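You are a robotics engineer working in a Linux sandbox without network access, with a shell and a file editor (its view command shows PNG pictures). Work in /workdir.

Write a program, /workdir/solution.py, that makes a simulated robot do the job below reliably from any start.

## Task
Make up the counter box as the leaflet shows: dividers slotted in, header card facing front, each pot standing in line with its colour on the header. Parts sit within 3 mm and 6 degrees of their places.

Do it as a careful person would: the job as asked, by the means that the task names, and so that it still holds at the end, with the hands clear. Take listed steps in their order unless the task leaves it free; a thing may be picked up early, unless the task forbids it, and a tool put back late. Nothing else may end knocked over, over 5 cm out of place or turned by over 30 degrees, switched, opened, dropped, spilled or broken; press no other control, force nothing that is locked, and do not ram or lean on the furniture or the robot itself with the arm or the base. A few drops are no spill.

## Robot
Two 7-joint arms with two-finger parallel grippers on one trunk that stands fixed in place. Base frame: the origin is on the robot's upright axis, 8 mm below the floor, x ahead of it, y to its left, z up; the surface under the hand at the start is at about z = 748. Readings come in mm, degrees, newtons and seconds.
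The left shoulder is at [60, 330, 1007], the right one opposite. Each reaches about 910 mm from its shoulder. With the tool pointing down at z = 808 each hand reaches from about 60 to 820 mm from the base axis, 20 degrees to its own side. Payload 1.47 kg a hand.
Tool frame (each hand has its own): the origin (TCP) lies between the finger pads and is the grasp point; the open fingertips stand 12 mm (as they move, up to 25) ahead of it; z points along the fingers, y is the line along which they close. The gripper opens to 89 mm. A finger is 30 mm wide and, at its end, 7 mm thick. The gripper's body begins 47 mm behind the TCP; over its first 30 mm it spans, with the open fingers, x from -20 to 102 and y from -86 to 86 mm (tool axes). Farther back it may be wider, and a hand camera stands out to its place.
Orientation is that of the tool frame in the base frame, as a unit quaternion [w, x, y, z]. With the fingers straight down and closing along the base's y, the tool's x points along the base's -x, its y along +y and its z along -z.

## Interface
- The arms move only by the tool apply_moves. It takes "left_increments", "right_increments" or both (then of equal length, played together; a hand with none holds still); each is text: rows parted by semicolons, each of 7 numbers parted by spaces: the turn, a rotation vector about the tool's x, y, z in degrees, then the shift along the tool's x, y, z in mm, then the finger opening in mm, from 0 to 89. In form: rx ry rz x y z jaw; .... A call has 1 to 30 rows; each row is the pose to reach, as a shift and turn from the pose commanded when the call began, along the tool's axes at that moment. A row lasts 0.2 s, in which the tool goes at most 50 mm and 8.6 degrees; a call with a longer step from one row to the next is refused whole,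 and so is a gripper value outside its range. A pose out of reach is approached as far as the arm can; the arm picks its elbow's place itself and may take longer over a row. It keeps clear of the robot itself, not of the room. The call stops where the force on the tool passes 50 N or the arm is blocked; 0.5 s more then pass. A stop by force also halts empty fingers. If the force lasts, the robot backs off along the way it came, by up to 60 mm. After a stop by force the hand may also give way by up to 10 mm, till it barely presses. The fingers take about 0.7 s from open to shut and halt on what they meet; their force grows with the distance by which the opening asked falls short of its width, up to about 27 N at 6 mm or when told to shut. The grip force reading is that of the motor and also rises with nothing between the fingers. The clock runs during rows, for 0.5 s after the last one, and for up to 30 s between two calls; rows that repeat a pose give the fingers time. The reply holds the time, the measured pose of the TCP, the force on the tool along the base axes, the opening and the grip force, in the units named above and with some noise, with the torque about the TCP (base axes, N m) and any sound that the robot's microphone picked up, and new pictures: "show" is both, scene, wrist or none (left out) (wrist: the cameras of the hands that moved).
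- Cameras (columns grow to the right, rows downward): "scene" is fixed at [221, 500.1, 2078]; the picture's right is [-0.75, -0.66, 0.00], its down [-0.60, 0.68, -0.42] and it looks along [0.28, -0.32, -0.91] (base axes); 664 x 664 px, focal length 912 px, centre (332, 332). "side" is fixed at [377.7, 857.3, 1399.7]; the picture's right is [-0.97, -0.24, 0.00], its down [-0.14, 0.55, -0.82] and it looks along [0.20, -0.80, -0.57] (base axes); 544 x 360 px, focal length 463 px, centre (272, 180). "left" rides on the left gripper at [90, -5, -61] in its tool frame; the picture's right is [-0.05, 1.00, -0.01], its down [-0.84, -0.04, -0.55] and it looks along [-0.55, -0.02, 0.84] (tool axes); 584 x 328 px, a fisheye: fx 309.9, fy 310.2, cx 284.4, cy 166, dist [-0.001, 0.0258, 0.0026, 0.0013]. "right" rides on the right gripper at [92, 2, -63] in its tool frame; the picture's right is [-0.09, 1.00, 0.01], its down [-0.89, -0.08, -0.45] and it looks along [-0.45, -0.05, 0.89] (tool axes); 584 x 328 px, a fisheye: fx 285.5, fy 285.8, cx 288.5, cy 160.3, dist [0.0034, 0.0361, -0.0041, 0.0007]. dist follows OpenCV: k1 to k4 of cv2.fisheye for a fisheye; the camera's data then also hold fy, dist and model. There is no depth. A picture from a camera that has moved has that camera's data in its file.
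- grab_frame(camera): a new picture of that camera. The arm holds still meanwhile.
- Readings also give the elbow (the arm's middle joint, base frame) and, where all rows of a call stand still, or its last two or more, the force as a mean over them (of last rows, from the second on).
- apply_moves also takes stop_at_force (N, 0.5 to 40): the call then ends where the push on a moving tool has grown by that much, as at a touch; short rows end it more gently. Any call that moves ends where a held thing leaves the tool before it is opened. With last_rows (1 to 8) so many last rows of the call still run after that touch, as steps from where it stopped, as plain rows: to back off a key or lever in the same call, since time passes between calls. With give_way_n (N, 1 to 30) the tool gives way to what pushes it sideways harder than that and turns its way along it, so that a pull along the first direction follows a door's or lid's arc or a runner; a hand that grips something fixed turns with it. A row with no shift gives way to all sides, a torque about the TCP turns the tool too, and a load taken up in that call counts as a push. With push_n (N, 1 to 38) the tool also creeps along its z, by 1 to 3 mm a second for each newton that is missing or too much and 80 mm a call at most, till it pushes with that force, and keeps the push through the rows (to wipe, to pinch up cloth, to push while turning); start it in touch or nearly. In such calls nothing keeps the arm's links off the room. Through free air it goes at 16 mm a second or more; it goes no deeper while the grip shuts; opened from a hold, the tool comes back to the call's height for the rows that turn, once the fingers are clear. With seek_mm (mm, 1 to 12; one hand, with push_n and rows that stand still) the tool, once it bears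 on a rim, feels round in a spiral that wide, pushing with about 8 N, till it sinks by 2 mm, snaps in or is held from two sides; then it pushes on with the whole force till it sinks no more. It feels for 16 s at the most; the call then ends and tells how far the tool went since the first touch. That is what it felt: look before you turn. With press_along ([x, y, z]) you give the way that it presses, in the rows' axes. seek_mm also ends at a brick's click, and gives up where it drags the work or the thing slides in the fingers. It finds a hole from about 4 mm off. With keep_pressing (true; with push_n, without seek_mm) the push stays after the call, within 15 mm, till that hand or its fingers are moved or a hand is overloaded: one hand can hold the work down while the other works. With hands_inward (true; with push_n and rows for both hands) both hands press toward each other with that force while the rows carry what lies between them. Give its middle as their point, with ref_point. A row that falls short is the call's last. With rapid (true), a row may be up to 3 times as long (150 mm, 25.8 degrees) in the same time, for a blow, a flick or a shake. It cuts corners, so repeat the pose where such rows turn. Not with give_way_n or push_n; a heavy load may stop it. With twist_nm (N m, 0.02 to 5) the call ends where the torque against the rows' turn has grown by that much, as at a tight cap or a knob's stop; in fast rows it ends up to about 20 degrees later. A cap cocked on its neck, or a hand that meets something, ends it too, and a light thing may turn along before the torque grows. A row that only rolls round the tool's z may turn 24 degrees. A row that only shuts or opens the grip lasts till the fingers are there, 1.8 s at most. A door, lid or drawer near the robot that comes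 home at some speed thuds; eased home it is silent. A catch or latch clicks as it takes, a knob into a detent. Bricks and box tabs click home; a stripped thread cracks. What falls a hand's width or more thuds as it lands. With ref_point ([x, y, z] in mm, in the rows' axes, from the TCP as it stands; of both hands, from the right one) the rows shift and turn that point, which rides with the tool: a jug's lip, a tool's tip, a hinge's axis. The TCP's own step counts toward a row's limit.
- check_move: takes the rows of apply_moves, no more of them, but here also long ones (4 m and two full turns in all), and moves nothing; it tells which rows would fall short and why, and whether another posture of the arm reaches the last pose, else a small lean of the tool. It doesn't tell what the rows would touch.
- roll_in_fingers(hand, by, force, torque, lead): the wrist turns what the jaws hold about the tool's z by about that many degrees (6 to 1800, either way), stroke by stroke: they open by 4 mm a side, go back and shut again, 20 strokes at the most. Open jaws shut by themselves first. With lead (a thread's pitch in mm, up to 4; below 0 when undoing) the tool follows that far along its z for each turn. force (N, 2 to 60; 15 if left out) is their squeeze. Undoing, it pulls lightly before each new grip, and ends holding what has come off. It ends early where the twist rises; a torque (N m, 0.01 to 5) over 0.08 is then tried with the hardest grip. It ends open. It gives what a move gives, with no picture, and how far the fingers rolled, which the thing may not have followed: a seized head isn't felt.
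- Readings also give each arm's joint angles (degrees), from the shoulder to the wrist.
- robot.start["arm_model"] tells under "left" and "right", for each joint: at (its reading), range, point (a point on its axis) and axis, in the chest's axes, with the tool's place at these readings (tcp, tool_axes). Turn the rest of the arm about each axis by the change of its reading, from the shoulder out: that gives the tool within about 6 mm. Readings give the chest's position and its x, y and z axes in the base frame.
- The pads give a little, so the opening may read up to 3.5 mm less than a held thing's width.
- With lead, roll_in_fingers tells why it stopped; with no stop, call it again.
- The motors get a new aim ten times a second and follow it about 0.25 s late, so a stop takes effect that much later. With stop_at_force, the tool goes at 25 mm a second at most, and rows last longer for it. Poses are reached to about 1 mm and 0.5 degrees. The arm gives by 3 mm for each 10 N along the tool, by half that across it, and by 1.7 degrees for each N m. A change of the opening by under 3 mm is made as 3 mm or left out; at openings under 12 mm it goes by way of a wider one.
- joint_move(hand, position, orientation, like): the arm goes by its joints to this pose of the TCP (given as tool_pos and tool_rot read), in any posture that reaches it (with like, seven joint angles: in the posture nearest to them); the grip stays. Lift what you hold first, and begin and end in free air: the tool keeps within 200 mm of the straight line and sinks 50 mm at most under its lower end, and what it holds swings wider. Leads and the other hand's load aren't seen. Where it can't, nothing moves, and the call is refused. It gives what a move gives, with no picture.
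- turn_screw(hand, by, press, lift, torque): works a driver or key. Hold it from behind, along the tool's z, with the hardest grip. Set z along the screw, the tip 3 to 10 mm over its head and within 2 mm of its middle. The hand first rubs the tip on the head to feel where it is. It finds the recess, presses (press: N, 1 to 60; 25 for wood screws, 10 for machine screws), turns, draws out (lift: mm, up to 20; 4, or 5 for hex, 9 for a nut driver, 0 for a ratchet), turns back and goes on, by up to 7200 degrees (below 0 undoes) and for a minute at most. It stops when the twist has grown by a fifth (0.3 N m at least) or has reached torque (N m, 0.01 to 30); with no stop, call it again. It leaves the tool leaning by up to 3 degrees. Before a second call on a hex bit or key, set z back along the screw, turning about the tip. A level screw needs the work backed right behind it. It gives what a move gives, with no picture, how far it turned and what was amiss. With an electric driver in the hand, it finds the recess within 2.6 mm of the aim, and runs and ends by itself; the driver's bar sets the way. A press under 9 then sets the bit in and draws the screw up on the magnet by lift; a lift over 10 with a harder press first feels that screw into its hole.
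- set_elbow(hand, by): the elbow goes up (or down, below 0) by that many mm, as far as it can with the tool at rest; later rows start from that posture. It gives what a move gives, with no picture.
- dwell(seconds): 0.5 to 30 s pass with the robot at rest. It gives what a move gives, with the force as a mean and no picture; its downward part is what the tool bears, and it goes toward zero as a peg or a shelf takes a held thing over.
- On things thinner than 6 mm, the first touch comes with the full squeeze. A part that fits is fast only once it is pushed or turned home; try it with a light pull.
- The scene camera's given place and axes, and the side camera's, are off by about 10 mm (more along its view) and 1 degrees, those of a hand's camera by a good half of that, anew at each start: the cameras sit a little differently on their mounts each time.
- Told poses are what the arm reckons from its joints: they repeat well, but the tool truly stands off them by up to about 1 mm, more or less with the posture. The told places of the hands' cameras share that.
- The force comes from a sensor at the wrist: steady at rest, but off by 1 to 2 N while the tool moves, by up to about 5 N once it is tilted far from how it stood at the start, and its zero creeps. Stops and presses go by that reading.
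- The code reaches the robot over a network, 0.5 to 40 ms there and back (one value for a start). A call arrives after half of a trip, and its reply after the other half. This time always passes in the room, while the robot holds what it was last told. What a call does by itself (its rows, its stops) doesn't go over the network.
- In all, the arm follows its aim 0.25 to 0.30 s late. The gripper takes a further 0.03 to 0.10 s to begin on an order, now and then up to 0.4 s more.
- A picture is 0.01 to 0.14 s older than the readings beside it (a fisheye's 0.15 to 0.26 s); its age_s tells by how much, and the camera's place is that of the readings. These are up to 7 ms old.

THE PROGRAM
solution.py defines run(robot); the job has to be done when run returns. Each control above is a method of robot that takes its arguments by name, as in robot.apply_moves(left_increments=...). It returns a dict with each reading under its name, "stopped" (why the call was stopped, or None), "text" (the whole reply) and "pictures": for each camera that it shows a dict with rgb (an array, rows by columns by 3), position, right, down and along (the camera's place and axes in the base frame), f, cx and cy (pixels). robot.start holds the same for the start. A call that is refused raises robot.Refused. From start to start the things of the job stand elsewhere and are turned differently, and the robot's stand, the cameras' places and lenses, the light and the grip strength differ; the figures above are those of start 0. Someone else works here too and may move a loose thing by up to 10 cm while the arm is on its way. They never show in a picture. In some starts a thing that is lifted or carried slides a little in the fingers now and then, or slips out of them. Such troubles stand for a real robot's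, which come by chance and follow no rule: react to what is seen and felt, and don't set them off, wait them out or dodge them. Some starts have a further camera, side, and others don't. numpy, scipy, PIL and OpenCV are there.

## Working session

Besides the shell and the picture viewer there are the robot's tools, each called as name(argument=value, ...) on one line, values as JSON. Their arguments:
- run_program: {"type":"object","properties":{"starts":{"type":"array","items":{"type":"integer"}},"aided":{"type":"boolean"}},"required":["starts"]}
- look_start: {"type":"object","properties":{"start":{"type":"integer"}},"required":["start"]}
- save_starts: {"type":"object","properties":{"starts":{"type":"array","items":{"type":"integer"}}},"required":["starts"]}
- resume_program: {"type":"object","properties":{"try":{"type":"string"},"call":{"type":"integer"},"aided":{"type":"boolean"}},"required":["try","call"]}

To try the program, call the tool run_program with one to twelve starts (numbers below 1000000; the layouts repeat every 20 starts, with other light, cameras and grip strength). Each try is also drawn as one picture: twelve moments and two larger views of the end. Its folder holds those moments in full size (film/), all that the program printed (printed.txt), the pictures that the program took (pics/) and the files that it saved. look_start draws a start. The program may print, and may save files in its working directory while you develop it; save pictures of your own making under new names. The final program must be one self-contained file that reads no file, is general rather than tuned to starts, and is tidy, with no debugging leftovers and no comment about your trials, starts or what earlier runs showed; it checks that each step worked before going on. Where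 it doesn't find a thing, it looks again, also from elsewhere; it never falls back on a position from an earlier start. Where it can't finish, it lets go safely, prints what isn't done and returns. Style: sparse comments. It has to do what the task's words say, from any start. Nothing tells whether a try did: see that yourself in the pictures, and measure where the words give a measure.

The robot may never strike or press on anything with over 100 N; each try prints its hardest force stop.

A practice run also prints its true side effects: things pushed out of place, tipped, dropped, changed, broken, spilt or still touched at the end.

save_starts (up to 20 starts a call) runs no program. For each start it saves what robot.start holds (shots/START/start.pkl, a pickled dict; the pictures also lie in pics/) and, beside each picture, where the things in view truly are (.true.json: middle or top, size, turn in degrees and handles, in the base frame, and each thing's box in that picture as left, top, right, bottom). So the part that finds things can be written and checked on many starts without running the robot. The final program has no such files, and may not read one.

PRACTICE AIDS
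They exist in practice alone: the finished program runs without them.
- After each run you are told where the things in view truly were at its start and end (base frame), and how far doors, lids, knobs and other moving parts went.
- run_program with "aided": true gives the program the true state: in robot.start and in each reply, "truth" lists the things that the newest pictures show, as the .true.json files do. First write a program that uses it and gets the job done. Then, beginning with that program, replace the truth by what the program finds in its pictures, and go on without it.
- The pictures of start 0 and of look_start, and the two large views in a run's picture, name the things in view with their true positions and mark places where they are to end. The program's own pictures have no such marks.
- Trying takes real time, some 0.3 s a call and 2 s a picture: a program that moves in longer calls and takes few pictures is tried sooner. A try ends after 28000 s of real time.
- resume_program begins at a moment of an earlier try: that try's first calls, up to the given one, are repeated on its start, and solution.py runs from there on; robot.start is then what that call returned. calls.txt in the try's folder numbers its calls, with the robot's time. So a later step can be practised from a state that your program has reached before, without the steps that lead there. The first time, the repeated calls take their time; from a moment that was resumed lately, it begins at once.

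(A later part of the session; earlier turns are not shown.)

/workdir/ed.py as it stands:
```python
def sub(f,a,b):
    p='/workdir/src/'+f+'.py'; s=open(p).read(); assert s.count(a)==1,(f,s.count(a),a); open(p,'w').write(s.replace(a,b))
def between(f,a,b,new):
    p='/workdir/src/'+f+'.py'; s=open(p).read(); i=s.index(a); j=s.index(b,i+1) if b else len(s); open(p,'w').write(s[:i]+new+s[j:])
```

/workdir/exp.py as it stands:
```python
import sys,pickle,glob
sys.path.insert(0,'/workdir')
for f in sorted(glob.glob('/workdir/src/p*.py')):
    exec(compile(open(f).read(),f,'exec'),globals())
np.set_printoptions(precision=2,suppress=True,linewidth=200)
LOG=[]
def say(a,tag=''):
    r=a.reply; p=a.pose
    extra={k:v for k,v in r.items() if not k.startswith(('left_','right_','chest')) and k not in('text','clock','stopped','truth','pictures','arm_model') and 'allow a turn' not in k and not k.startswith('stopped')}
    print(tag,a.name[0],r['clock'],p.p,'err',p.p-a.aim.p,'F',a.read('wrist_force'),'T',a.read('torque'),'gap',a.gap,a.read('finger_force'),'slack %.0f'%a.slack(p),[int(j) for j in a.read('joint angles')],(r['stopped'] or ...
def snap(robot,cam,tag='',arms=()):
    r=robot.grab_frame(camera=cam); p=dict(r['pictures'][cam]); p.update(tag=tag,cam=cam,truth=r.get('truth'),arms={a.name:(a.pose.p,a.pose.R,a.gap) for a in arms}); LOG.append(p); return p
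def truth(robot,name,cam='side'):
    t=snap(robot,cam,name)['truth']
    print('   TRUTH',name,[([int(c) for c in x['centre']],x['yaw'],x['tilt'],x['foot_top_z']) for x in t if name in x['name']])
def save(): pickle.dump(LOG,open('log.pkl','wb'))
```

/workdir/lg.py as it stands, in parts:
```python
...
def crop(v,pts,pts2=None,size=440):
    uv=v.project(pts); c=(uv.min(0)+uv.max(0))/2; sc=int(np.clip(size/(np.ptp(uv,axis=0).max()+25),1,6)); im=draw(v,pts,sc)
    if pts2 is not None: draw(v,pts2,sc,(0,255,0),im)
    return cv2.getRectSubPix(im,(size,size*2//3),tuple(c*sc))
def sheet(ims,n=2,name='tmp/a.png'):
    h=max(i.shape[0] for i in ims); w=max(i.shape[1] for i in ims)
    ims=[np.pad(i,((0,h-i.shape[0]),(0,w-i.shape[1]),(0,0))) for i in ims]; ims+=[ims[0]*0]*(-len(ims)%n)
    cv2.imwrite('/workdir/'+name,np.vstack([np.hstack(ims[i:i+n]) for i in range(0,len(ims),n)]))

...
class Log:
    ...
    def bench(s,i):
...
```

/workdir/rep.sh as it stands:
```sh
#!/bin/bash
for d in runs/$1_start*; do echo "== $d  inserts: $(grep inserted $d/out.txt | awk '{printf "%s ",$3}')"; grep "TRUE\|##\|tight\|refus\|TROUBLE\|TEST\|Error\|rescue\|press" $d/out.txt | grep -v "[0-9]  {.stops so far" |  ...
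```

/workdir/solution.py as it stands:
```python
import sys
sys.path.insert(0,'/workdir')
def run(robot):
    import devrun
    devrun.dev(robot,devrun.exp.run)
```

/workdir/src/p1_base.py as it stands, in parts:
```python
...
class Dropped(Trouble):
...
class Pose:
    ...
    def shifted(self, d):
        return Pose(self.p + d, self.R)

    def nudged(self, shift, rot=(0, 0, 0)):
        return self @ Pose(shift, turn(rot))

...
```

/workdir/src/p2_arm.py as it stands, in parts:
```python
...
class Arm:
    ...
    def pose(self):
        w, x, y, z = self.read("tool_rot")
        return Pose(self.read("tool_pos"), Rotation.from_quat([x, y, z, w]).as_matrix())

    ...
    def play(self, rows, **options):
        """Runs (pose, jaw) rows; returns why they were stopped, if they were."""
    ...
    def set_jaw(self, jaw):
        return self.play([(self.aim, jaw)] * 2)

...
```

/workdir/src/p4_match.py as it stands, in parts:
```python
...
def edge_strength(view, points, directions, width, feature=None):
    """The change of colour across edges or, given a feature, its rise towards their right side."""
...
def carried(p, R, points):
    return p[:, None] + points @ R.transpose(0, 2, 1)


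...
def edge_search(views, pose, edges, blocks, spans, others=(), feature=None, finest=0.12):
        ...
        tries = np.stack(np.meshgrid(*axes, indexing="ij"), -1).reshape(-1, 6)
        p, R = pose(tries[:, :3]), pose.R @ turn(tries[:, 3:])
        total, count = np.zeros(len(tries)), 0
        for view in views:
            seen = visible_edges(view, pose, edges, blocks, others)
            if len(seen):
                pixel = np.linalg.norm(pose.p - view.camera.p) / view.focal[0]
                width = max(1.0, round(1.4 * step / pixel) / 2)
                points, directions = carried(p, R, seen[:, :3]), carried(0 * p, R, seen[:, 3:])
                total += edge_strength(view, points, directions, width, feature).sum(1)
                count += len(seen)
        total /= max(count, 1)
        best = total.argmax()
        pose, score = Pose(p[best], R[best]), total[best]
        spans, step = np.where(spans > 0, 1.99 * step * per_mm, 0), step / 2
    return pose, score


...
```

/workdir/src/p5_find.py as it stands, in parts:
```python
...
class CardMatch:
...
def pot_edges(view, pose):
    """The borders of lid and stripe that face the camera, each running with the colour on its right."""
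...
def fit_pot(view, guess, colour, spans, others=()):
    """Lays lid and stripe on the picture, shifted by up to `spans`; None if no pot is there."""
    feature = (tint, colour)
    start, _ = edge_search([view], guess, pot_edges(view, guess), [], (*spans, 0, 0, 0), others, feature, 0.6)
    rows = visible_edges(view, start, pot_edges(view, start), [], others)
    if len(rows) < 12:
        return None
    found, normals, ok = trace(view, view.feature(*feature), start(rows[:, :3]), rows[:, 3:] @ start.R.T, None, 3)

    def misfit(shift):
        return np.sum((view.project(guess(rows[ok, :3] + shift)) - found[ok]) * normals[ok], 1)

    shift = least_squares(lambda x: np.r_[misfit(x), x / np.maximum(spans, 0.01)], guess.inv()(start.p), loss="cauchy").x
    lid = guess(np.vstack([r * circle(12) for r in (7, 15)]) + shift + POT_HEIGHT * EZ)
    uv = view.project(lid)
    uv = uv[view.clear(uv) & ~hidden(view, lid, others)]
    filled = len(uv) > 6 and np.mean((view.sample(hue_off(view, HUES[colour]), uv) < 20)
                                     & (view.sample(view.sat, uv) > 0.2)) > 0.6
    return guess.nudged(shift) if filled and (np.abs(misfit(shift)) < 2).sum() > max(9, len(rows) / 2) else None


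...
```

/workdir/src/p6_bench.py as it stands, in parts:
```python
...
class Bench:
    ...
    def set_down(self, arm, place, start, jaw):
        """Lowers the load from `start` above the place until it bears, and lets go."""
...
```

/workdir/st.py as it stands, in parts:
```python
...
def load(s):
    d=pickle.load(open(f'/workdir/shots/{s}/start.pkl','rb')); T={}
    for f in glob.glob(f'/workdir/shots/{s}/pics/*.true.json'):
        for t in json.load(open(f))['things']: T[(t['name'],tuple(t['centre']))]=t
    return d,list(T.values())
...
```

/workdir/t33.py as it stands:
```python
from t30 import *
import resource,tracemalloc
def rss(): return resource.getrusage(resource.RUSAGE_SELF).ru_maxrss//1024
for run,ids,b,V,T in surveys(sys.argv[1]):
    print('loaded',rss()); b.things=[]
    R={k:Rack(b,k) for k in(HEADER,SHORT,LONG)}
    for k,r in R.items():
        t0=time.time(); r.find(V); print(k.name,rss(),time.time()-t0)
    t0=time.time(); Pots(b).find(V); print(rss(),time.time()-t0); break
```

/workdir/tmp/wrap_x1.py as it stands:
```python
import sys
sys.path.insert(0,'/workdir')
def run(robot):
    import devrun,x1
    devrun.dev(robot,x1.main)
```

```bash
cd /workdir && cat t27.py; cat > t34.py <<'E'
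"""in-hand and hover fits of pots against the truth"""
from lg import *
from collections import defaultdict
E=defaultdict(list)
for d in sorted(glob.glob('runs/021*/log.pkl')):
    run=d.split('/')[1]; L=Log(run)
    for i in range(len(L)):
        p=L.L[i]
        if p['tag']=='put' and p['hold']:
            b,v=L.bench(i); a=v.arm; g=a.pose@a.hold
            t=min([t for t in v.truth if 'pot' in t['name']],key=lambda t:np.linalg.norm(g(29*EZ)-t['centre'])); c=t['name'].split()[0]
            s=fit_pot(v,g,c,(9,1,9)); tr=g.inv()(t['centre'])-29*EZ
            if s is None: print(run,i,c,'not seen',tr); continue
            m=(g.inv()@s).p; E['hand',c].append(m-tr); E['true slide',c].append(tr)
            if np.linalg.norm(m-tr)>2.2: print(run,i,c,'measured',m,'true',tr)
for k in sorted(E): print(k,len(E[k]),np.median(E[k],0),np.std(E[k],0))
E
python t34.py
```

```text
from lg import *
import exp
D=pickle.load(open('tmp/potset.pkl','rb'))
def view_of(e):
    p=dict(e['pic']); p['rgb']=cv2.imdecode(p['rgb'],1); pp,R,g=p['arms'][p['cam']]
    return View(p,types.SimpleNamespace(pose=Pose(pp,R),gap=g,mount=e['mount']))
SP=dict(hand=(9,1,9),placed=(7,7,0),hover=(12,12,0))
def test(fit,show=True,kinds=SP):
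    E={}; ims=[]
    for e in D:
        if e['kind'] not in kinds: continue
        v=view_of(e); g=Pose(*e['guess']); others=[Thing(n,Pose(p,R),b) for n,p,R,b in e['others']] if e['kind']!='hand' else ()
        off=g.inv()(e['true'])-29*EZ
        if np.linalg.norm(off)>15 or e['tilt']>3 and e['kind']!='hand':
            if fit(v,g,e['colour'],SP[e['kind']],others): print('false',e['run'],e['i'],off,e['tilt'])
            continue
        s=fit(v,g,e['colour'],SP[e['kind']],others); k=e['kind']+' gold'*(e['colour']=='gold')
        err=s and np.r_[g.R.T@(s(29*EZ)-e['true']),s.tilt-e['tilt']]
        E.setdefault(k,[]).append(err if s else None)
        if not s or np.abs(err).max()>3:
            if show: print('  ',k,e['run'],e['i'],err,'true',off,e['tilt'])
            ims.append(crop(v,(s or g)(pot_edges(v,s or g)[:,:3]),size=300))
    for k,v in sorted(E.items()):
        a=np.array([x for x in v if x is not None]); print(k.ljust(12),len(v),'fail',len(v)-len(a),'mean',a.mean(0),'sd',a.std(0),'max',np.abs(a).max(0))
    if ims: sheet(ims[:25],5)
if __name__=='__main__':
    H=[e for e in D if e['kind']=='hand']; print('tilts',sorted(e['tilt'] for e in H)[-25:])
    test(fit_pot)
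021_start107 50 red measured [ 2.67 -0.36  6.43] true [-1.3  -0.24 -2.38]
021_start107 72 purple measured [ 0.32 -0.09  1.92] true [-0.74 -0.27 -0.09]
021_start107 87 red measured [0.2  0.03 8.7 ] true [-0.42 -0.34 -0.85]
021_start107 105 red measured [0.63 0.6  0.46] true [-0.8  -0.42 -1.11]
021_start109 42 gold measured [ 1.44 -0.18 -0.39] true [ 0.67  1.3  -2.55]
021_start109 45 gold measured [-0.08 -0.2   0.22] true [-0.73  0.76 -1.97]
021_start109 48 green measured [ 0.82 -0.28 -1.43] true [ 0.74  0.65 -3.58]
021_start109 70 purple measured [ 0.74 -0.25  0.71] true [-1.05  0.49 -2.31]
021_start120 45 gold measured [ 0.61  0.03 -1.19] true [-1.27 -0.16 -2.41]
021_start120 57 red measured [ 0.54 -0.08 -0.07] true [-1.33  0.33 -2.28]
021_start216 47 gold measured [-0.49 -1.31 -0.1 ] true [-1.07  1.24 -0.98]
021_start241 48 gold measured [ 2.67 -0.86  5.08] true [0.04 0.44 0.61]
021_start241 51 gold measured [ 3.09 -0.4   4.08] true [2.   0.25 0.86]
021_start241 54 gold measured [ 1.34 -0.75  2.08] true [ 0.12 -0.24 -0.05]
021_start265 51 red measured [0.94 0.45 0.8 ] true [-0.08 -0.11 -1.68]
('hand', 'blue') 23 [ 0.4 -0.4  0.3] [0.7  0.61 0.99]
('hand', 'gold') 26 [ 0.67 -0.29  0.85] [0.78 0.74 1.15]
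('hand', 'green') 23 [ 0.31 -0.32  0.46] [0.67 0.66 0.86]
('hand', 'purple') 22 [ 0.42 -0.31  0.08] [0.64 0.63 1.13]
('hand', 'red') 25 [ 0.82 -0.11  0.68] [0.96 0.66 2.47]
('true slide', 'blue') 23 [-0.28  0.02 -1.11] [0.94 0.37 0.73]
('true slide', 'gold') 26 [-0.32  0.   -1.11] [1.08 0.56 1.11]
('true slide', 'green') 23 [-0.5   0.08 -0.89] [0.85 0.51 1.17]
('true slide', 'purple') 22 [-0.79  0.11 -1.43] [0.58 0.46 1.41]
('true slide', 'red') 25 [-0.45  0.04 -1.48] [0.8  0.54 0.9 ]
```

```bash
cd /workdir && cat > t35.py <<'E'
from lg import *
ims=[]
for run,i in (('021_start107',50),('021_start107',87),('021_start241',48),('021_start241',51),('021_start109',70),('021_start216',47)):
    b,v=Log(run).bench(i); a=v.arm; g=a.pose@a.hold
    t=min([t for t in v.truth if 'pot' in t['name']],key=lambda t:np.linalg.norm(g(29*EZ)-t['centre'])); c=t['name'].split()[0]
    s=fit_pot(v,g,c,(9,1,9))
    ims.append(crop(v,s(pot_edges(v,s)[:,:3]),g(pot_edges(v,g)[:,:3]),size=600))
sheet(ims,3)
E
python t35.py
```

```text
(no output)
```

View /workdir/tmp/a.png

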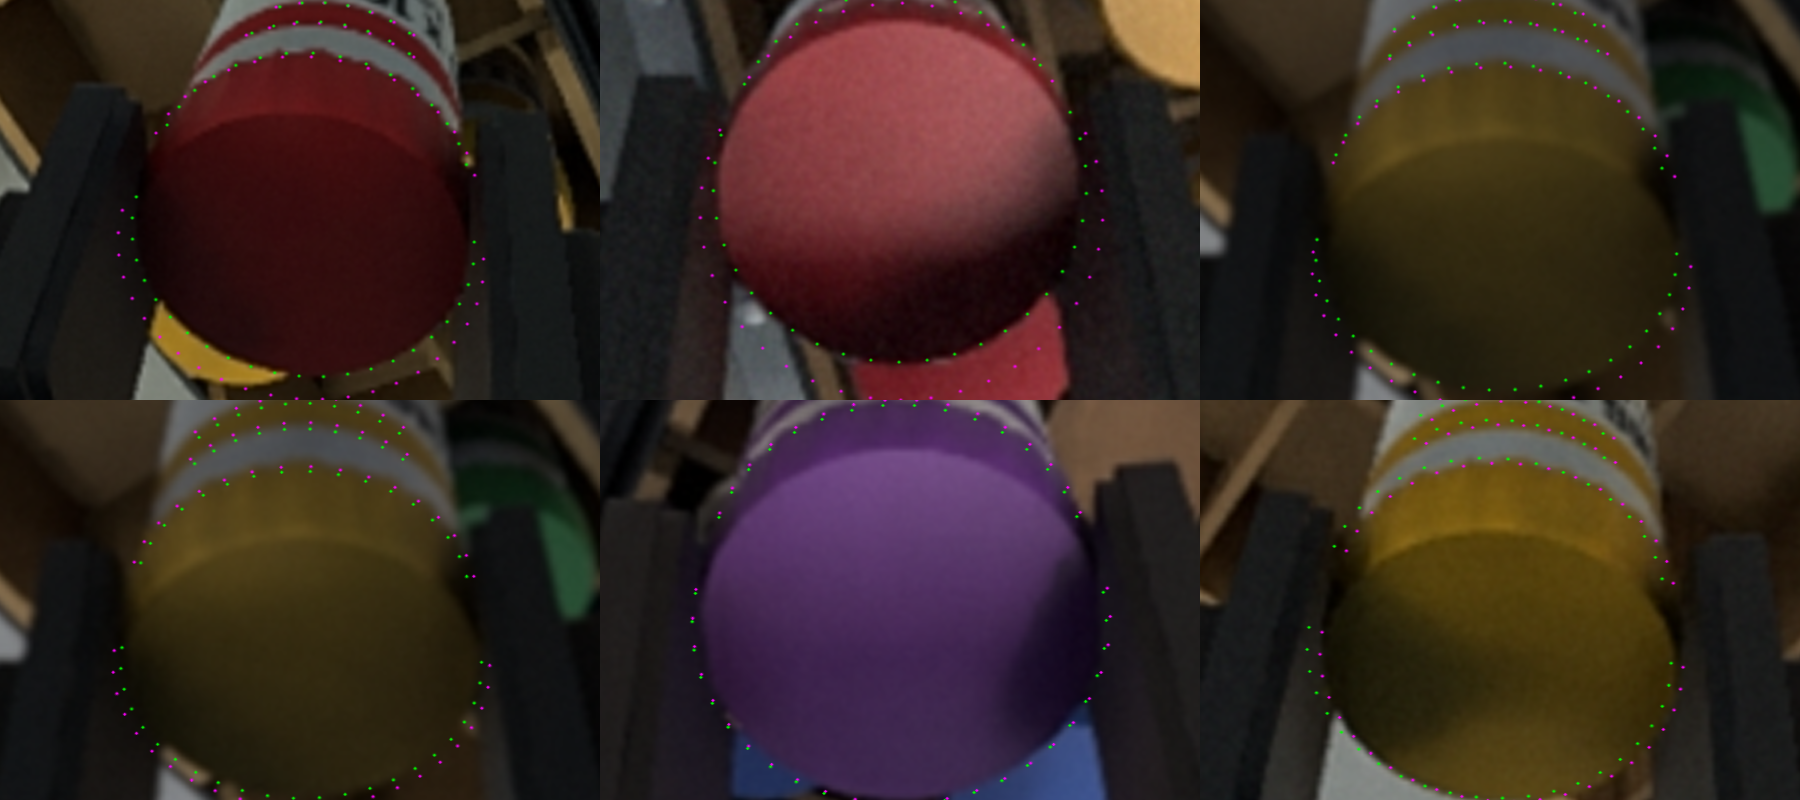

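```bash
cd /workdir && python - <<'E'
from ed import *
sub('p5_find',"""    shift = least_squares(lambda x: np.r_[misfit(x), x / np.maximum(spans, 0.01)], guess.inv()(start.p), loss="cauchy").x
""","""    limit = np.array(spans) + 0.01
    shift = least_squares(lambda x: np.r_[misfit(x), x / limit], np.clip(guess.inv()(start.p), -limit, limit),
                          bounds=(-limit, limit), loss="cauchy").x
""")
sub('p4_match',"""                points, directions = carried(p, R, seen[:, :3]), carried(0 * p, R, seen[:, 3:])
                total += edge_strength(view, points, directions, width, feature).sum(1)
""","""                for k in np.array_split(np.arange(len(p)), len(p) // 150 + 1):
                    points, directions = carried(p[k], R[k], seen[:, :3]), carried(0 * p[k], R[k], seen[:, 3:])
                    total[k] += edge_strength(view, points, directions, width, feature).sum(1)
""")
E
cat > t34.py <<'E'
"""in-hand fits of pots against the truth"""
from lg import *
from collections import defaultdict
import exp
E=defaultdict(list)
def f0(v,g,c): return fit_pot(v,g,c,(9,1,9))
def f1(v,g,c): return fit_pot(v,g.shifted(-4*EZ),c,(5,1,4))
def f2(v,g,c): return fit_pot(v,g.shifted(-4.5*EZ),c,(3,1,4))
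def f3(v,g,c): return g
def f4(v,g,c): return fit_pot(v,g.shifted(-1*EZ),c,(6,1,0))
for d in sorted(glob.glob('runs/02[1-9]*/log.pkl')+glob.glob('runs/016*/log.pkl')):
    run=d.split('/')[1]; L=Log(run)
    for i in range(len(L)):
        p=L.L[i]
        if p['tag']=='put' and p['hold']:
            b,v=L.bench(i); a=v.arm; g=a.pose@a.hold
            t=min([t for t in v.truth if 'pot' in t['name']],key=lambda t:np.linalg.norm(g(29*EZ)-t['centre'])); c=t['name'].split()[0]
            tr=g.inv()(t['centre'])-29*EZ
            if np.abs(tr).max()>3: print(run,i,tr,t['tilt'])
            for f in (f0,f1,f2,f3,f4):
                s=f(v,g,c)
                if s is None: print(run,i,c,f.__name__,'not seen',tr); continue
                E[f.__name__].append((g.inv()@s).p-tr)
for k in sorted(E): a=np.array(E[k]); print(k,len(a),np.median(a,0),a.std(0),np.sort(np.abs(a[:,0]))[-6:],np.sort(np.abs(a[:,2]))[-4:])
E
python t33.py 021_start112; python t34.py
```

```text
loaded 320
      rack header card 0.92 0.62
header card 359 2.636075735092163
      rack short divider 0.93 0.53
short divider 381 1.5694103240966797
      rack long divider 0.97 0.53
long divider 388 1.3950366973876953
467 3.310185194015503
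016_start102 51 [-0.55  0.15 -4.85] 1
016_start102 69 [ 0.06  0.1  -3.59] 0
021_start107 75 [ 0.66  0.17 -3.26] 0
021_start107 87 red f1 not seen [-0.42 -0.34 -0.85]
021_start107 87 red f2 not seen [-0.42 -0.34 -0.85]
021_start107 87 red f4 not seen [-0.42 -0.34 -0.85]
021_start109 48 [ 0.74  0.65 -3.58] 1
021_start115 49 [ 1.12  0.34 -4.27] 0
021_start120 73 [-0.88 -0.18 -6.68] 1
f0 192 [ 0.45 -0.29  0.36] [0.72 0.63 1.36] [1.79 1.83 1.88 1.88 2.63 3.97] [3.22 4.47 8.8  9.55]
f1 191 [ 0.37 -0.3   0.1 ] [0.68 0.62 0.99] [1.5  1.5  1.56 1.76 1.78 1.84] [2.15 2.32 2.41 3.82]
f2 191 [ 0.27 -0.27 -0.01] [0.7  0.63 0.97] [1.45 1.5  1.56 1.65 1.74 1.93] [2.15 2.23 2.39 3.81]
f3 192 [0.47 0.   1.1 ] [0.94 0.51 1.15] [2.06 2.14 2.37 2.54 2.7  2.86] [3.59 4.27 4.85 6.68]
f4 191 [ 0.34 -0.29  0.11] [0.8  0.62 1.15] [1.76 1.78 1.87 1.89 2.1  3.26] [2.9  3.27 3.85 5.68]
```

```bash
cd /workdir && python - <<'E'
from ed import *
between('p9_pots',"        seen = fit_pot(view, pot.pose, pot.kind, (9, 1, 9))","        bench.set_down(arm, Pose(bench.box_in","""        seen = fit_pot(view, pot.pose.nudged(-4 * EZ), pot.kind, (5, 1, 4))
        print('      in hand',seen and pot.pose.inv()(seen.p))  #DEV
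        if seen:
            arm.hold = arm.hold.nudged(pot.pose.inv()(seen.p) * [1, 0, 1])
""")
E
cat > x1.py <<'E'
from devrun import *
import os,json
_glide=Arm.glide
PLAN={}; COUNT={}; rng=np.random.default_rng(0)
def glide(self,path,jaw=None,rest=0):
    """test rig: lets go of the load somewhere on the way"""
    if not self.load or len(path)<6: return _glide(self,path,jaw,rest)
    k='pot' if self.load.blocks is POT else self.load.name.split()[0]; COUNT[k]=COUNT.get(k,0)+1
    if COUNT[k] not in PLAN.get(k,()): return _glide(self,path,jaw,rest)
    thing,self.load=self.load,None; n=int(rng.integers(3,len(path)+1)) if rng.random()<PLAN.get('far',.5) else min(len(path),int(rng.integers(4,8)))
    rows=self.rows(path[1:n:2]+[path[n-1]]); self.play(rows[:-1]+[(rows[-1][0],self.width+14)]*2); self.set_jaw(0)
    print('TEST drop',thing.name,n,len(path)); raise Dropped(thing,self.pose@self.hold)
Arm.glide=glide
def seed(robot):
    global rng
    rng=np.random.default_rng(zlib.crc32(robot.start['pictures']['scene']['rgb'].tobytes()))
def main(robot):
    seed(robot); job=Job(robot); cfg=json.load(open('/workdir/tmp/x1.json')); PLAN.update(cfg['plan'])
    if 'short' in PLAN: PLAN['short']=[int(rng.choice(PLAN['short']))]
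    steps=[s for s in job.steps() if not any(w in s[0] for w in cfg['skip'])]
    job.steps=lambda:steps; job.run()
E
echo '{"plan":{"long":[1],"header":[1],"far":0.3},"skip":["short","pots"]}' > tmp/x1.json; cp tmp/wrap_x1.py solution.py; python -c "import x1"; grep -h -B3 -A8 "divider slipped\|card slipped" runs/01[3456]*/out.txt | grep -v "pic\|lock\|hover" | cut -c1-170 | head -60
```

```text
   ## call 127 apply_moves 176.3 stopped in row 5 (right hand): the held thing left the tool; the commanded pose is now the measured one {}
TROUBLE the short divider slipped out of the fingers [ 703.38 -377.51  778.64]
--
   drawn r t 1121.1 F [0.7, 0.4, 0.1] gap 2.9 slack 12 [16, 66, 22, 44, -9, 29, -43] 
   ## call 815 apply_moves 1127.4 stopped in row 6 (right hand): the held thing left the tool; the commanded pose is now the measured one {}
TROUBLE the header card slipped out of the fingers
   TRUE new header card [791.  99. 777.] yaw -108.0 tilt 75 [749.0, 804.0] in box [146.  90. -19.]
--
   drawn r t 225.6 F [0.1, -0.4, -0.2] gap 2.7 slack 119 [0, 37, 4, 93, -1, 33, -5] 
   ## call 167 apply_moves 227.2 stopped in row 5 (right hand): the held thing left the tool; the commanded pose is now the measured one {}
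TROUBLE the short divider slipped out of the fingers
   TRUE new short divider [ 723. -258.  761.] yaw 177.0 tilt 90 [759.0, 762.0] in box [ 107. -257.  -28.]
--
   ## call 118 apply_moves 170.3 stopped in row 5 (right hand): the held thing left the tool; the commanded pose is now the measured one {}
TROUBLE the short divider slipped out of the fingers
```

```bash
cd /workdir && echo '{"plan":{"long":[1],"header":[1],"far":0.3},"skip":[]}' > tmp/x1.json
```

```text
(no output)
```

run_program(starts=[111,122,123,124,126,128], aided=true)

```text
start 111: the program ran to its end; ended at 1348 s after 902 calls; force stops 0; side effects: none; picture: runs/022_start111/film.png
truly, at the start (base frame, mm): long divider middle [772.0, 7.0, 762.0], turned 70.0 degrees; short divider middle [727.0, -222.0, 762.0], turned -169.0 degrees; short divider middle [734.0, -257.0, 762.0], turned -169.0 degrees; short divider middle [741.0, -293.0, 762.0], turned -169.0 degrees; short divider middle [748.0, -328.0, 762.0], turned -169.0 degrees; header card middle [880.0, 147.0, 805.0], turned -84.0 degrees; red bolt pot middle [686.0, 257.0, 766.0], turned -90.0 degrees; red bolt pot middle [638.0, -212.0, 766.0], turned -63.0 degrees; gold bolt pot middle [448.0, -195.0, 766.0], turned -43.0 degrees; gold bolt pot middle [484.0, 203.0, 766.0], turned 17.0 degrees; green bolt pot middle [605.0, 211.0, 766.0], turned 111.0 degrees; green bolt pot middle [740.0, 266.0, 766.0], turned 94.0 degrees; blue bolt pot middle [620.0, -310.0, 766.0], turned 141.0 degrees; blue bolt pot middle [656.0, 200.0, 766.0], turned 169.0 degrees; purple bolt pot middle [746.0, 209.0, 766.0], turned -163.0 degrees; purple bolt pot middle [546.0, -315.0, 766.0], turned -107.0 degrees
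truly, at the end (base frame, mm): long divider middle [632.0, -18.0, 763.0], turned -95.0 degrees; short divider middle [639.0, 61.0, 763.0], turned 175.0 degrees; short divider middle [634.0, 9.0, 763.0], turned 175.0 degrees; short divider middle [630.0, -44.0, 763.0], turned 175.0 degrees; short divider middle [625.0, -97.0, 763.0], turned 175.0 degrees; header card middle [692.0, -23.0, 806.0], turned -95.0 degrees; red bolt pot middle [615.0, 90.0, 773.0], turned -135.0 degrees; red bolt pot middle [668.0, 85.0, 773.0], turned -4.0 degrees; gold bolt pot middle [663.0, 33.0, 773.0], turned -44.0 degrees; gold bolt pot middle [609.0, 38.0, 773.0], turned 17.0 degrees; green bolt pot middle [657.0, -20.0, 773.0], turned 51.0 degrees; green bolt pot middle [604.0, -15.0, 773.0], turned 94.0 degrees; blue bolt pot middle [654.0, -73.0, 773.0], turned 141.0 degrees; blue bolt pot middle [600.0, -69.0, 773.0], turned 139.0 degrees; purple bolt pot middle [596.0, -122.0, 773.0], turned -148.0 degrees; purple bolt pot middle [649.0, -126.0, 773.0], turned -46.0 degrees
END ok GOOD long 0.2 short 0.5 head 0.6 pot 1.7 pots 10

start 122: the program ran to its end; ended at 1053 s after 715 calls; force stops 0; side effects: none; picture: runs/022_start122/film.png
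truly, at the start (base frame, mm): long divider middle [806.0, 73.0, 772.0], turned 89.0 degrees; short divider middle [762.0, -208.0, 772.0], turned -176.0 degrees; short divider middle [764.0, -244.0, 772.0], turned -176.0 degrees; short divider middle [767.0, -280.0, 772.0], turned -176.0 degrees; short divider middle [770.0, -316.0, 772.0], turned -176.0 degrees; header card middle [916.0, 147.0, 816.0], turned -118.0 degrees; red bolt pot middle [666.0, 276.0, 776.0], turned -100.0 degrees; red bolt pot middle [655.0, -193.0, 776.0], turned -42.0 degrees; gold bolt pot middle [499.0, -145.0, 776.0], turned -91.0 degrees; gold bolt pot middle [513.0, 296.0, 776.0], turned 36.0 degrees; green bolt pot middle [494.0, 163.0, 776.0], turned 27.0 degrees; green bolt pot middle [731.0, 341.0, 776.0], turned -66.0 degrees; blue bolt pot middle [552.0, -187.0, 776.0], turned 99.0 degrees; blue bolt pot middle [598.0, 240.0, 776.0], turned 155.0 degrees; purple bolt pot middle [745.0, 211.0, 776.0], turned -60.0 degrees; purple bolt pot middle [467.0, -224.0, 776.0], turned -86.0 degrees
truly, at the end (base frame, mm): long divider middle [644.0, 9.0, 773.0], turned 89.0 degrees; short divider middle [644.0, 89.0, 773.0], turned 179.0 degrees; short divider middle [644.0, 36.0, 773.0], turned 179.0 degrees; short divider middle [643.0, -17.0, 773.0], turned 179.0 degrees; short divider middle [642.0, -70.0, 773.0], turned 179.0 degrees; header card middle [705.0, 8.0, 816.0], turned -91.0 degrees; red bolt pot middle [618.0, 116.0, 783.0], turned -145.0 degrees; red bolt pot middle [673.0, 115.0, 783.0], turned 18.0 degrees; gold bolt pot middle [671.0, 61.0, 783.0], turned -32.0 degrees; gold bolt pot middle [618.0, 62.0, 783.0], turned 6.0 degrees; green bolt pot middle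 [671.0, 9.0, 783.0], turned 27.0 degrees; green bolt pot middle [618.0, 11.0, 783.0], turned -126.0 degrees; blue bolt pot middle [670.0, -44.0, 783.0], turned 159.0 degrees; blue bolt pot middle [618.0, -43.0, 783.0], turned 125.0 degrees; purple bolt pot middle [616.0, -95.0, 783.0], turned -135.0 degrees; purple bolt pot middle [669.0, -97.0, 783.0], turned -116.0 degrees
END ok GOOD long 0.9 short 0.4 head 2.0 pot 2.0 pots 10

start 123: the program ran to its end; ended at 996 s after 687 calls; force stops 0; side effects: none; picture: runs/022_start123/film.png
truly, at the start (base frame, mm): long divider middle [754.0, -6.0, 770.0], turned 79.0 degrees; short divider middle [735.0, -224.0, 770.0], turned -175.0 degrees; short divider middle [737.0, -260.0, 770.0], turned -175.0 degrees; short divider middle [740.0, -296.0, 770.0], turned -175.0 degrees; short divider middle [743.0, -331.0, 770.0], turned -175.0 degrees; header card middle [839.0, 210.0, 813.0], turned -99.0 degrees; red bolt pot middle [689.0, 271.0, 774.0], turned -88.0 degrees; red bolt pot middle [636.0, -206.0, 774.0], turned -42.0 degrees; gold bolt pot middle [511.0, -91.0, 774.0], turned -30.0 degrees; gold bolt pot middle [520.0, 258.0, 774.0], turned 4.0 degrees; green bolt pot middle [586.0, 233.0, 774.0], turned 38.0 degrees; green bolt pot middle [758.0, 298.0, 774.0], turned 102.0 degrees; blue bolt pot middle [633.0, -316.0, 774.0], turned 147.0 degrees; blue bolt pot middle [678.0, 202.0, 774.0], turned 166.0 degrees; purple bolt pot middle [750.0, 217.0, 774.0], turned 132.0 degrees; purple bolt pot middle [518.0, -190.0, 774.0], turned -91.0 degrees
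truly, at the end (base frame, mm): long divider middle [638.0, -7.0, 771.0], turned -94.0 degrees; short divider middle [643.0, 72.0, 771.0], turned 176.0 degrees; short divider middle [640.0, 19.0, 771.0], turned 176.0 degrees; short divider middle [635.0, -33.0, 771.0], turned 176.0 degrees; short divider middle [631.0, -87.0, 771.0], turned 176.0 degrees; header card middle [698.0, -11.0, 814.0], turned -94.0 degrees; red bolt pot middle [619.0, 101.0, 781.0], turned -133.0 degrees; red bolt pot middle [672.0, 96.0, 781.0], turned 18.0 degrees; gold bolt pot middle [668.0, 44.0, 781.0], turned -15.0 degrees; gold bolt pot middle [615.0, 48.0, 781.0], turned -55.0 degrees; green bolt pot middle [663.0, -9.0, 781.0], turned -22.0 degrees; green bolt pot middle [611.0, -5.0, 781.0], turned 57.0 degrees; blue bolt pot middle [659.0, -62.0, 781.0], turned 148.0 degrees; blue bolt pot middle [607.0, -59.0, 781.0], turned 166.0 degrees; purple bolt pot middle [603.0, -111.0, 781.0], turned 42.0 degrees; purple bolt pot middle [657.0, -115.0, 781.0], turned -30.0 degrees
END ok GOOD long 0.8 short 0.7 head 1.4 pot 1.5 pots 10

start 124: the program ran to its end; ended at 903 s after 576 calls; force stops 0; side effects: none; picture: runs/022_start124/film.png
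truly, at the start (base frame, mm): long divider middle [737.0, -149.0, 762.0], turned 75.0 degrees; short divider middle [742.0, -341.0, 762.0], turned 166.0 degrees; short divider middle [733.0, -375.0, 762.0], turned 166.0 degrees; short divider middle [724.0, -410.0, 762.0], turned 166.0 degrees; short divider middle [715.0, -445.0, 762.0], turned 166.0 degrees; header card middle [860.0, 37.0, 806.0], turned -70.0 degrees; red bolt pot middle [663.0, 178.0, 766.0], turned -92.0 degrees; red bolt pot middle [631.0, -318.0, 766.0], turned -76.0 degrees; gold bolt pot middle [425.0, -259.0, 766.0], turned -33.0 degrees; gold bolt pot middle [592.0, 200.0, 766.0], turned 47.0 degrees; green bolt pot middle [464.0, 73.0, 766.0], turned 135.0 degrees; green bolt pot middle [738.0, 197.0, 766.0], turned 88.0 degrees; blue bolt pot middle [622.0, -385.0, 766.0], turned 134.0 degrees; blue bolt pot middle [578.0, 120.0, 766.0], turned 139.0 degrees; purple bolt pot middle [752.0, 62.0, 766.0], turned -167.0 degrees; purple bolt pot middle [516.0, -384.0, 766.0], turned -113.0 degrees
truly, at the end (base frame, mm): long divider middle [689.0, -131.0, 755.0], turned 87.0 degrees; short divider middle [742.0, -341.0, 762.0], turned 166.0 degrees; short divider middle [733.0, -375.0, 762.0], turned 166.0 degrees; short divider middle [724.0, -410.0, 762.0], turned 166.0 degrees; short divider middle [715.0, -445.0, 762.0], turned 166.0 degrees; header card middle [860.0, 37.0, 806.0], turned -70.0 degrees; red bolt pot middle [663.0, 178.0, 766.0], turned -92.0 degrees; red bolt pot middle [631.0, -318.0, 766.0], turned -76.0 degrees; gold bolt pot middle [425.0, -259.0, 766.0], turned -33.0 degrees; gold bolt pot middle [592.0, 200.0, 766.0], turned 47.0 degrees; green bolt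 pot middle [464.0, 73.0, 766.0], turned 135.0 degrees; green bolt pot middle [738.0, 197.0, 766.0], turned 88.0 degrees; blue bolt pot middle [622.0, -385.0, 766.0], turned 134.0 degrees; blue bolt pot middle [578.0, 120.0, 766.0], turned 139.0 degrees; purple bolt pot middle [752.0, 62.0, 766.0], turned -167.0 degrees; purple bolt pot middle [516.0, -384.0, 766.0], turned -113.0 degrees
END ok BAD long 264.8/27deg short 26.0 head 450.8/2deg pot 584.2 pots 10

start 126: the program ran to its end; ended at 1058 s after 720 calls; force stops 0; side effects: none; picture: runs/022_start126/film.png
truly, at the start (base frame, mm): long divider middle [725.0, -172.0, 769.0], turned 77.0 degrees; short divider middle [708.0, -391.0, 769.0], turned 172.0 degrees; short divider middle [704.0, -427.0, 769.0], turned 172.0 degrees; short divider middle [699.0, -463.0, 769.0], turned 172.0 degrees; short divider middle [694.0, -498.0, 769.0], turned 172.0 degrees; header card middle [842.0, 19.0, 812.0], turned -66.0 degrees; red bolt pot middle [662.0, 143.0, 773.0], turned -98.0 degrees; red bolt pot middle [600.0, -381.0, 773.0], turned -43.0 degrees; gold bolt pot middle [514.0, -368.0, 773.0], turned -6.0 degrees; gold bolt pot middle [438.0, 72.0, 773.0], turned 39.0 degrees; green bolt pot middle [516.0, 49.0, 773.0], turned 83.0 degrees; green bolt pot middle [726.0, 137.0, 773.0], turned 72.0 degrees; blue bolt pot middle [587.0, -444.0, 773.0], turned 120.0 degrees; blue bolt pot middle [568.0, 67.0, 773.0], turned -168.0 degrees; purple bolt pot middle [622.0, 56.0, 773.0], turned 72.0 degrees; purple bolt pot middle [509.0, -444.0, 773.0], turned -127.0 degrees
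truly, at the end (base frame, mm): long divider middle [594.0, -161.0, 770.0], turned -95.0 degrees; short divider middle [601.0, -82.0, 770.0], turned 175.0 degrees; short divider middle [596.0, -135.0, 770.0], turned 175.0 degrees; short divider middle [592.0, -188.0, 770.0], turned 175.0 degrees; short divider middle [587.0, -241.0, 770.0], turned 175.0 degrees; header card middle [654.0, -166.0, 813.0], turned -95.0 degrees; red bolt pot middle [575.0, -53.0, 780.0], turned -173.0 degrees; red bolt pot middle [630.0, -58.0, 780.0], turned 16.0 degrees; gold bolt pot middle [578.0, -114.0, 780.0], turned -2.0 degrees; gold bolt pot middle [625.0, -111.0, 780.0], turned 39.0 degrees; green bolt pot middle [620.0, -165.0, 780.0], turned 142.0 degrees; green bolt pot middle [568.0, -158.0, 780.0], turned 88.0 degrees; blue bolt pot middle [561.0, -212.0, 780.0], turned 75.0 degrees; blue bolt pot middle [615.0, -215.0, 780.0], turned -169.0 degrees; purple bolt pot middle [558.0, -265.0, 780.0], turned 117.0 degrees; purple bolt pot middle [611.0, -268.0, 780.0], turned 173.0 degrees
END ok BAD long 0.5 short 0.3 head 0.9 pot 9.6 pots 10

start 128: the program ran to its end; ended at 822 s after 545 calls; force stops 0; side effects: none; picture: runs/022_start128/film.png
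truly, at the start (base frame, mm): long divider middle [762.0, -84.0, 771.0], turned 84.0 degrees; short divider middle [742.0, -258.0, 771.0], turned 171.0 degrees; short divider middle [736.0, -294.0, 771.0], turned -8.0 degrees; short divider middle [731.0, -329.0, 771.0], turned 171.0 degrees; short divider middle [726.0, -365.0, 771.0], turned 171.0 degrees; header card middle [823.0, 199.0, 815.0], turned -99.0 degrees; red bolt pot middle [671.0, 258.0, 775.0], turned -95.0 degrees; red bolt pot middle [635.0, -235.0, 775.0], turned -55.0 degrees; gold bolt pot middle [484.0, -118.0, 775.0], turned -38.0 degrees; gold bolt pot middle [470.0, 182.0, 775.0], turned -12.0 degrees; green bolt pot middle [565.0, 200.0, 775.0], turned 83.0 degrees; green bolt pot middle [742.0, 240.0, 775.0], turned 96.0 degrees; blue bolt pot middle [606.0, -322.0, 775.0], turned 143.0 degrees; blue bolt pot middle [670.0, 177.0, 775.0], turned 169.0 degrees; purple bolt pot middle [747.0, 118.0, 775.0], turned -158.0 degrees; purple bolt pot middle [482.0, -295.0, 775.0], turned -95.0 degrees
truly, at the end (base frame, mm): long divider middle [688.0, -60.0, 764.0], turned 85.0 degrees; short divider middle [742.0, -258.0, 771.0], turned 171.0 degrees; short divider middle [736.0, -294.0, 771.0], turned -8.0 degrees; short divider middle [731.0, -329.0, 771.0], turned 171.0 degrees; short divider middle [726.0, -365.0, 771.0], turned 171.0 degrees; header card middle [823.0, 199.0, 815.0], turned -99.0 degrees; red bolt pot middle [671.0, 258.0, 775.0], turned -95.0 degrees; red bolt pot middle [635.0, -235.0, 775.0], turned -55.0 degrees; gold bolt pot middle [484.0, -118.0, 775.0], turned -38.0 degrees; gold bolt pot middle [470.0, 182.0, 775.0], turned -12.0 degrees; green bolt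 pot middle [565.0, 200.0, 775.0], turned 83.0 degrees; green bolt pot middle [742.0, 240.0, 775.0], turned 96.0 degrees; blue bolt pot middle [606.0, -322.0, 775.0], turned 143.0 degrees; blue bolt pot middle [670.0, 177.0, 775.0], turned 169.0 degrees; purple bolt pot middle [747.0, 118.0, 775.0], turned -158.0 degrees; purple bolt pot middle [482.0, -295.0, 775.0], turned -95.0 degrees
END ok BAD long 255.7/25deg short 25.4 head 520.2/2deg pot 548.7 pots 10
```

```bash
cd /workdir; ./rep.sh 022 170 | grep -v "TRUE hold [rgbp]"; grep -h "Stopped\|made up" runs/022*/out.txt
```

```text
== runs/022_start111  inserts: 0.0 1.5 -0.2 0.8 1.4 -0.2 
TEST drop long divider 7 9
TROUBLE the long divider slipped out of the fingers
TRUE new long divider [671.  -1. 779.] yaw 80.0 tilt 127 [744.0, 815.0] in box [37. 20. -7.]
rescue: card at [672.  -1. 779.] 80 128
rescue plan right 3.7 tips [66.  9. 19.] z [ 0.64  0.02 -0.76] (0, 50, 38.0)
TRUE hold long divider [ 0.8  0.1 -0.4] tilt 59
TRUE hold long divider [0.3 0.5 0.4] tilt 59
## call 508 722.5  {'heard': 'thud'}
TEST drop header card 7 15
TROUBLE the header card slipped out of the fingers
TRUE new header card [782. 108. 756.] yaw -84.0 tilt 90 [737.0, 775.0] in box [138. 138. -30.]
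rescue: card at [783. 108. 755.] 96 89
rescue drag left [782.39 109.12 782.69] [-4.33 39.76  0.  ]
pressing l t 907.6 F [-0.4, 0.0, 2.0] gap 0.0 slack 49 [-1, 60, 22, 68, 8, 35, -58] 
rescue: card at [783. 108. 756.] 96 89
rescue drag left [782.89 108.69 783.53] [-2.22 19.88  0.  ]
pressing l t 969.1 F [-0.4, -0.1, 2.0] gap 0.0 slack 48 [-1, 60, 22, 67, 7, 35, -58] 
rescue: card at [785. 108. 756.] 97 89
rescue plan right 10.0 tips [-130.   -1.   89.] z [ 0.41  0.74 -0.54] (30, 26, 3)
TRUE hold header card [ 1.  -0.1 -2.5] tilt 0
TRUE hold header card [ 1.5  0.7 -2.5] tilt 0
TROUBLE not all pots are in the box
== runs/022_start122  inserts: -0.4 0.3 0.3 1.2 0.5 15.4 -0.2 
TEST drop long divider 6 10
TROUBLE the long divider slipped out of the fingers
TRUE new long divider [738.  41. 750.] yaw 90.0 tilt 95 [747.0, 753.0] in box [ 93.  33. -46.]
rescue: card at [738.  41. 750.] 90 95
rescue plan left 8.0 tips [125.  -1.  19.] z [-0.   -0.17 -0.98] (0, 50, 38.0)
## call 156 237.5 row 2 (left hand): the held thing left the tool
TROUBLE the fingers missed the long divider
TRUE new long divider [746.  41. 748.] yaw 88.0 tilt 90 [747.0, 750.0] in box [101.  33. -48.]
rescue: card at [746.  41. 749.] 88 90
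rescue plan left 11.1 tips [125.  -1.  19.] z [-0.01 -0.17 -0.98] (0, 44, 38.0)
TRUE hold long divider [ 1.1 -3.5 -0.1] tilt 90
TRUE hold long divider [ 1.1 -4.5 -0.1] tilt 90
TEST drop header card 4 13
TROUBLE the header card slipped out of the fingers
TRUE new header card [812. 146. 773.] yaw -111.0 tilt 77 [747.0, 800.0] in box [166. 139. -23.]
tight way left 4.023310951288803 [np.float64(2.4), np.float64(2.4), np.float64(1.9), np.float64(3.1), np.float64(3.0), np.float64(3.1), np.float64(3.1)]
swing refused it found no way there; nothing moved
rescue: card at [812. 146. 773.] 69 78
rescue plan left 3.3 tips [ 27.   3. 111.] z [ 0.55 -0.55 -0.63] (30, 26, 3)
TRUE hold header card [ 3.1  0.3 -3.4] tilt 30
TRUE hold header card [-7.6  0.2  4.9] tilt 9
== runs/022_start123  inserts: 0.9 0.2 0.7 -0.5 0.5 -1.0 
TEST drop long divider 7 8
TROUBLE the long divider slipped out of the fingers
TRUE new long divider [657.  -1. 775.] yaw 82.0 tilt 89 [752.0, 798.0] in box [ 19.   8. -19.]
rescue: card at [658.  -1. 775.] 82 87
rescue plan left 6.7 tips [110.   1.  19.] z [-0.06 -0.01 -1.  ] (0, 50, 38.0)
TROUBLE the fingers missed the long divider
TRUE new long divider [650.  -2. 775.] yaw 85.0 tilt 90 [752.0, 798.0] in box [ 12.   6. -19.]
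rescue: card at [650.  -1. 775.] 85 87
rescue plan left 5.8 tips [81.  6. 19.] z [-0.06 -0.01 -1.  ] (0, 50, 38.0)
TRUE hold long divider [ 0.5 -0.3 -1.5] tilt 63
pressed -0.8 r t 518.7 F [-2.7, -0.6, 7.4] gap 0.0 slack 100 [19, 39, 4, 87, -3, 53, 29] 
TEST drop header card 4 15
TROUBLE the header card slipped out of the fingers
TRUE new header card [744. 179. 783.] yaw -95.0 tilt 66 [745.0, 821.0] in box [ 93. 194. -11.]
rescue: card at [744. 179. 782.] 85 66
rescue plan right 1.4 tips [ 26.   1. 111.] z [ 0.76  0.14 -0.63] (15, 21, 3)
TRUE hold header card [0.3 0.3 0.1] tilt 30
TRUE hold header card [-0.7  0.3  0.1] tilt 30
== runs/022_start124  inserts: 
TEST drop long divider 4 9
TROUBLE the long divider slipped out of the fingers
TRUE new long divider [ 693. -131.  756.] yaw 83.0 tilt 16 [737.0, 774.0] in box [ 78. -24. -31.]
rescue: card at [ 694. -132.  754.] 83 15
rescue drag right [714.5  -25.51 780.7 ] [ -2.56 -19.84   0.  ]
pressing r t 229.4 F [-0.1, -0.2, -1.0] gap 0.0 slack 57 [30, 55, -6, 71, -2, 40, 29] 
TRUE new long divider [ 689. -131.  755.] yaw 87.0 tilt 27 [737.0, 772.0] in box [ 74. -24. -32.]
rescue: card at [ 690. -132.  755.] 86 27
TROUBLE no hand can get at the long divider
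rescue: card at [ 690. -132.  754.] 86 27
TROUBLE no hand can get at the long divider
rescue: card at [ 690. -132.  754.] 86 26
TROUBLE no hand can get at the long divider
rescue: card at [ 690. -132.  755.] 87 28
TROUBLE no hand can get at the long divider
swing refused it found no way there; nothing moved
rescue: card at [ 690. -132.  754.] 86 27
TROUBLE no hand can get at the long divider
rescue: card at [ 690. -132.  754.] 87 28
TROUBLE no hand can get at the long divider
rescue: card at [ 690. -132.  754.] 86 28
TROUBLE no hand can get at the long divider
== runs/022_start126  inserts: 0.7 0.2 -1.0 0.4 -1.0 -0.9 
TEST drop long divider 7 9
TROUBLE the long divider slipped out of the fingers
TRUE new long divider [ 627. -163.  794.] yaw 82.0 tilt 90 [793.0, 796.0] in box [34.  1.  2.]
rescue: card at [ 628. -164.  794.] 81 90
rescue plan right 4.2 tips [37.  4. 19.] z [-0. -0. -1.] (0, 50, 38.0)
TRUE hold long divider [-0.3  1.6  0.6] tilt 64
TRUE hold long divider [-0.8  2.1  1.4] tilt 64
swing refused it found no way there; nothing moved
TEST drop header card 4 21
TROUBLE the header card slipped out of the fingers
TRUE new header card [901.  53. 757.] yaw -66.0 tilt 101 [744.0, 770.0] in box [287. 241. -35.]
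rescue: card at [902.  53. 757.] 114 101
rescue plan left 8.6 tips [97. -5. 17.] z [ 0.69  0.3  -0.66] (-30, 26, 3)
TRUE hold header card [ 0.3  0.1 -0.2] tilt 90
tight way right 13.0 [np.float64(-13.3), np.float64(-13.1), np.float64(-10.5), np.float64(-4.7), np.float64(-5.0), np.float64(-10.4), np.float64(-37.7)]
TRUE hold header card [1.  0.6 0. ] tilt 2
TROUBLE the gold pot cannot be set straight
swing refused it found no way there; nothing moved
TROUBLE the gold pot cannot be set straight
== runs/022_start128  inserts: 
TEST drop long divider 7 10
TROUBLE the long divider slipped out of the fingers
TRUE new long divider [688. -60. 764.] yaw 85.0 tilt 25 [746.0, 782.0] in box [ 75. -26. -32.]
rescue: card at [688. -60. 764.] 85 25
TROUBLE no hand can get at the long divider
rescue: card at [688. -60. 765.] 85 24
TROUBLE no hand can get at the long divider
rescue: card at [687. -59. 765.] 85 24
TROUBLE no hand can get at the long divider
rescue: card at [688. -60. 764.] 85 24
TROUBLE no hand can get at the long divider
swing refused it found no way there; nothing moved
rescue: card at [688. -60. 764.] 85 24
TROUBLE no hand can get at the long divider
rescue: card at [688. -60. 765.] 85 24
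TROUBLE no hand can get at the long divider
rescue: card at [688. -59. 765.] 85 24
TROUBLE no hand can get at the long divider
Stopped: not all pots are in the box. Not done: the last check of the pots.
The counter box is made up.
The counter box is made up.
Stopped: no hand can get at the long divider. Not done: the long divider, short divider 1, short divider 2, short divider 3, short divider 4, the pots, the header card, the last check of the pots.
Stopped: the gold pot cannot be set straight. Not done: the last check of the pots.
Stopped: no hand can get at the long divider. Not done: the long divider, short divider 1, short divider 2, short divider 3, short divider 4, the pots, the header card, the last check of the pots.
```

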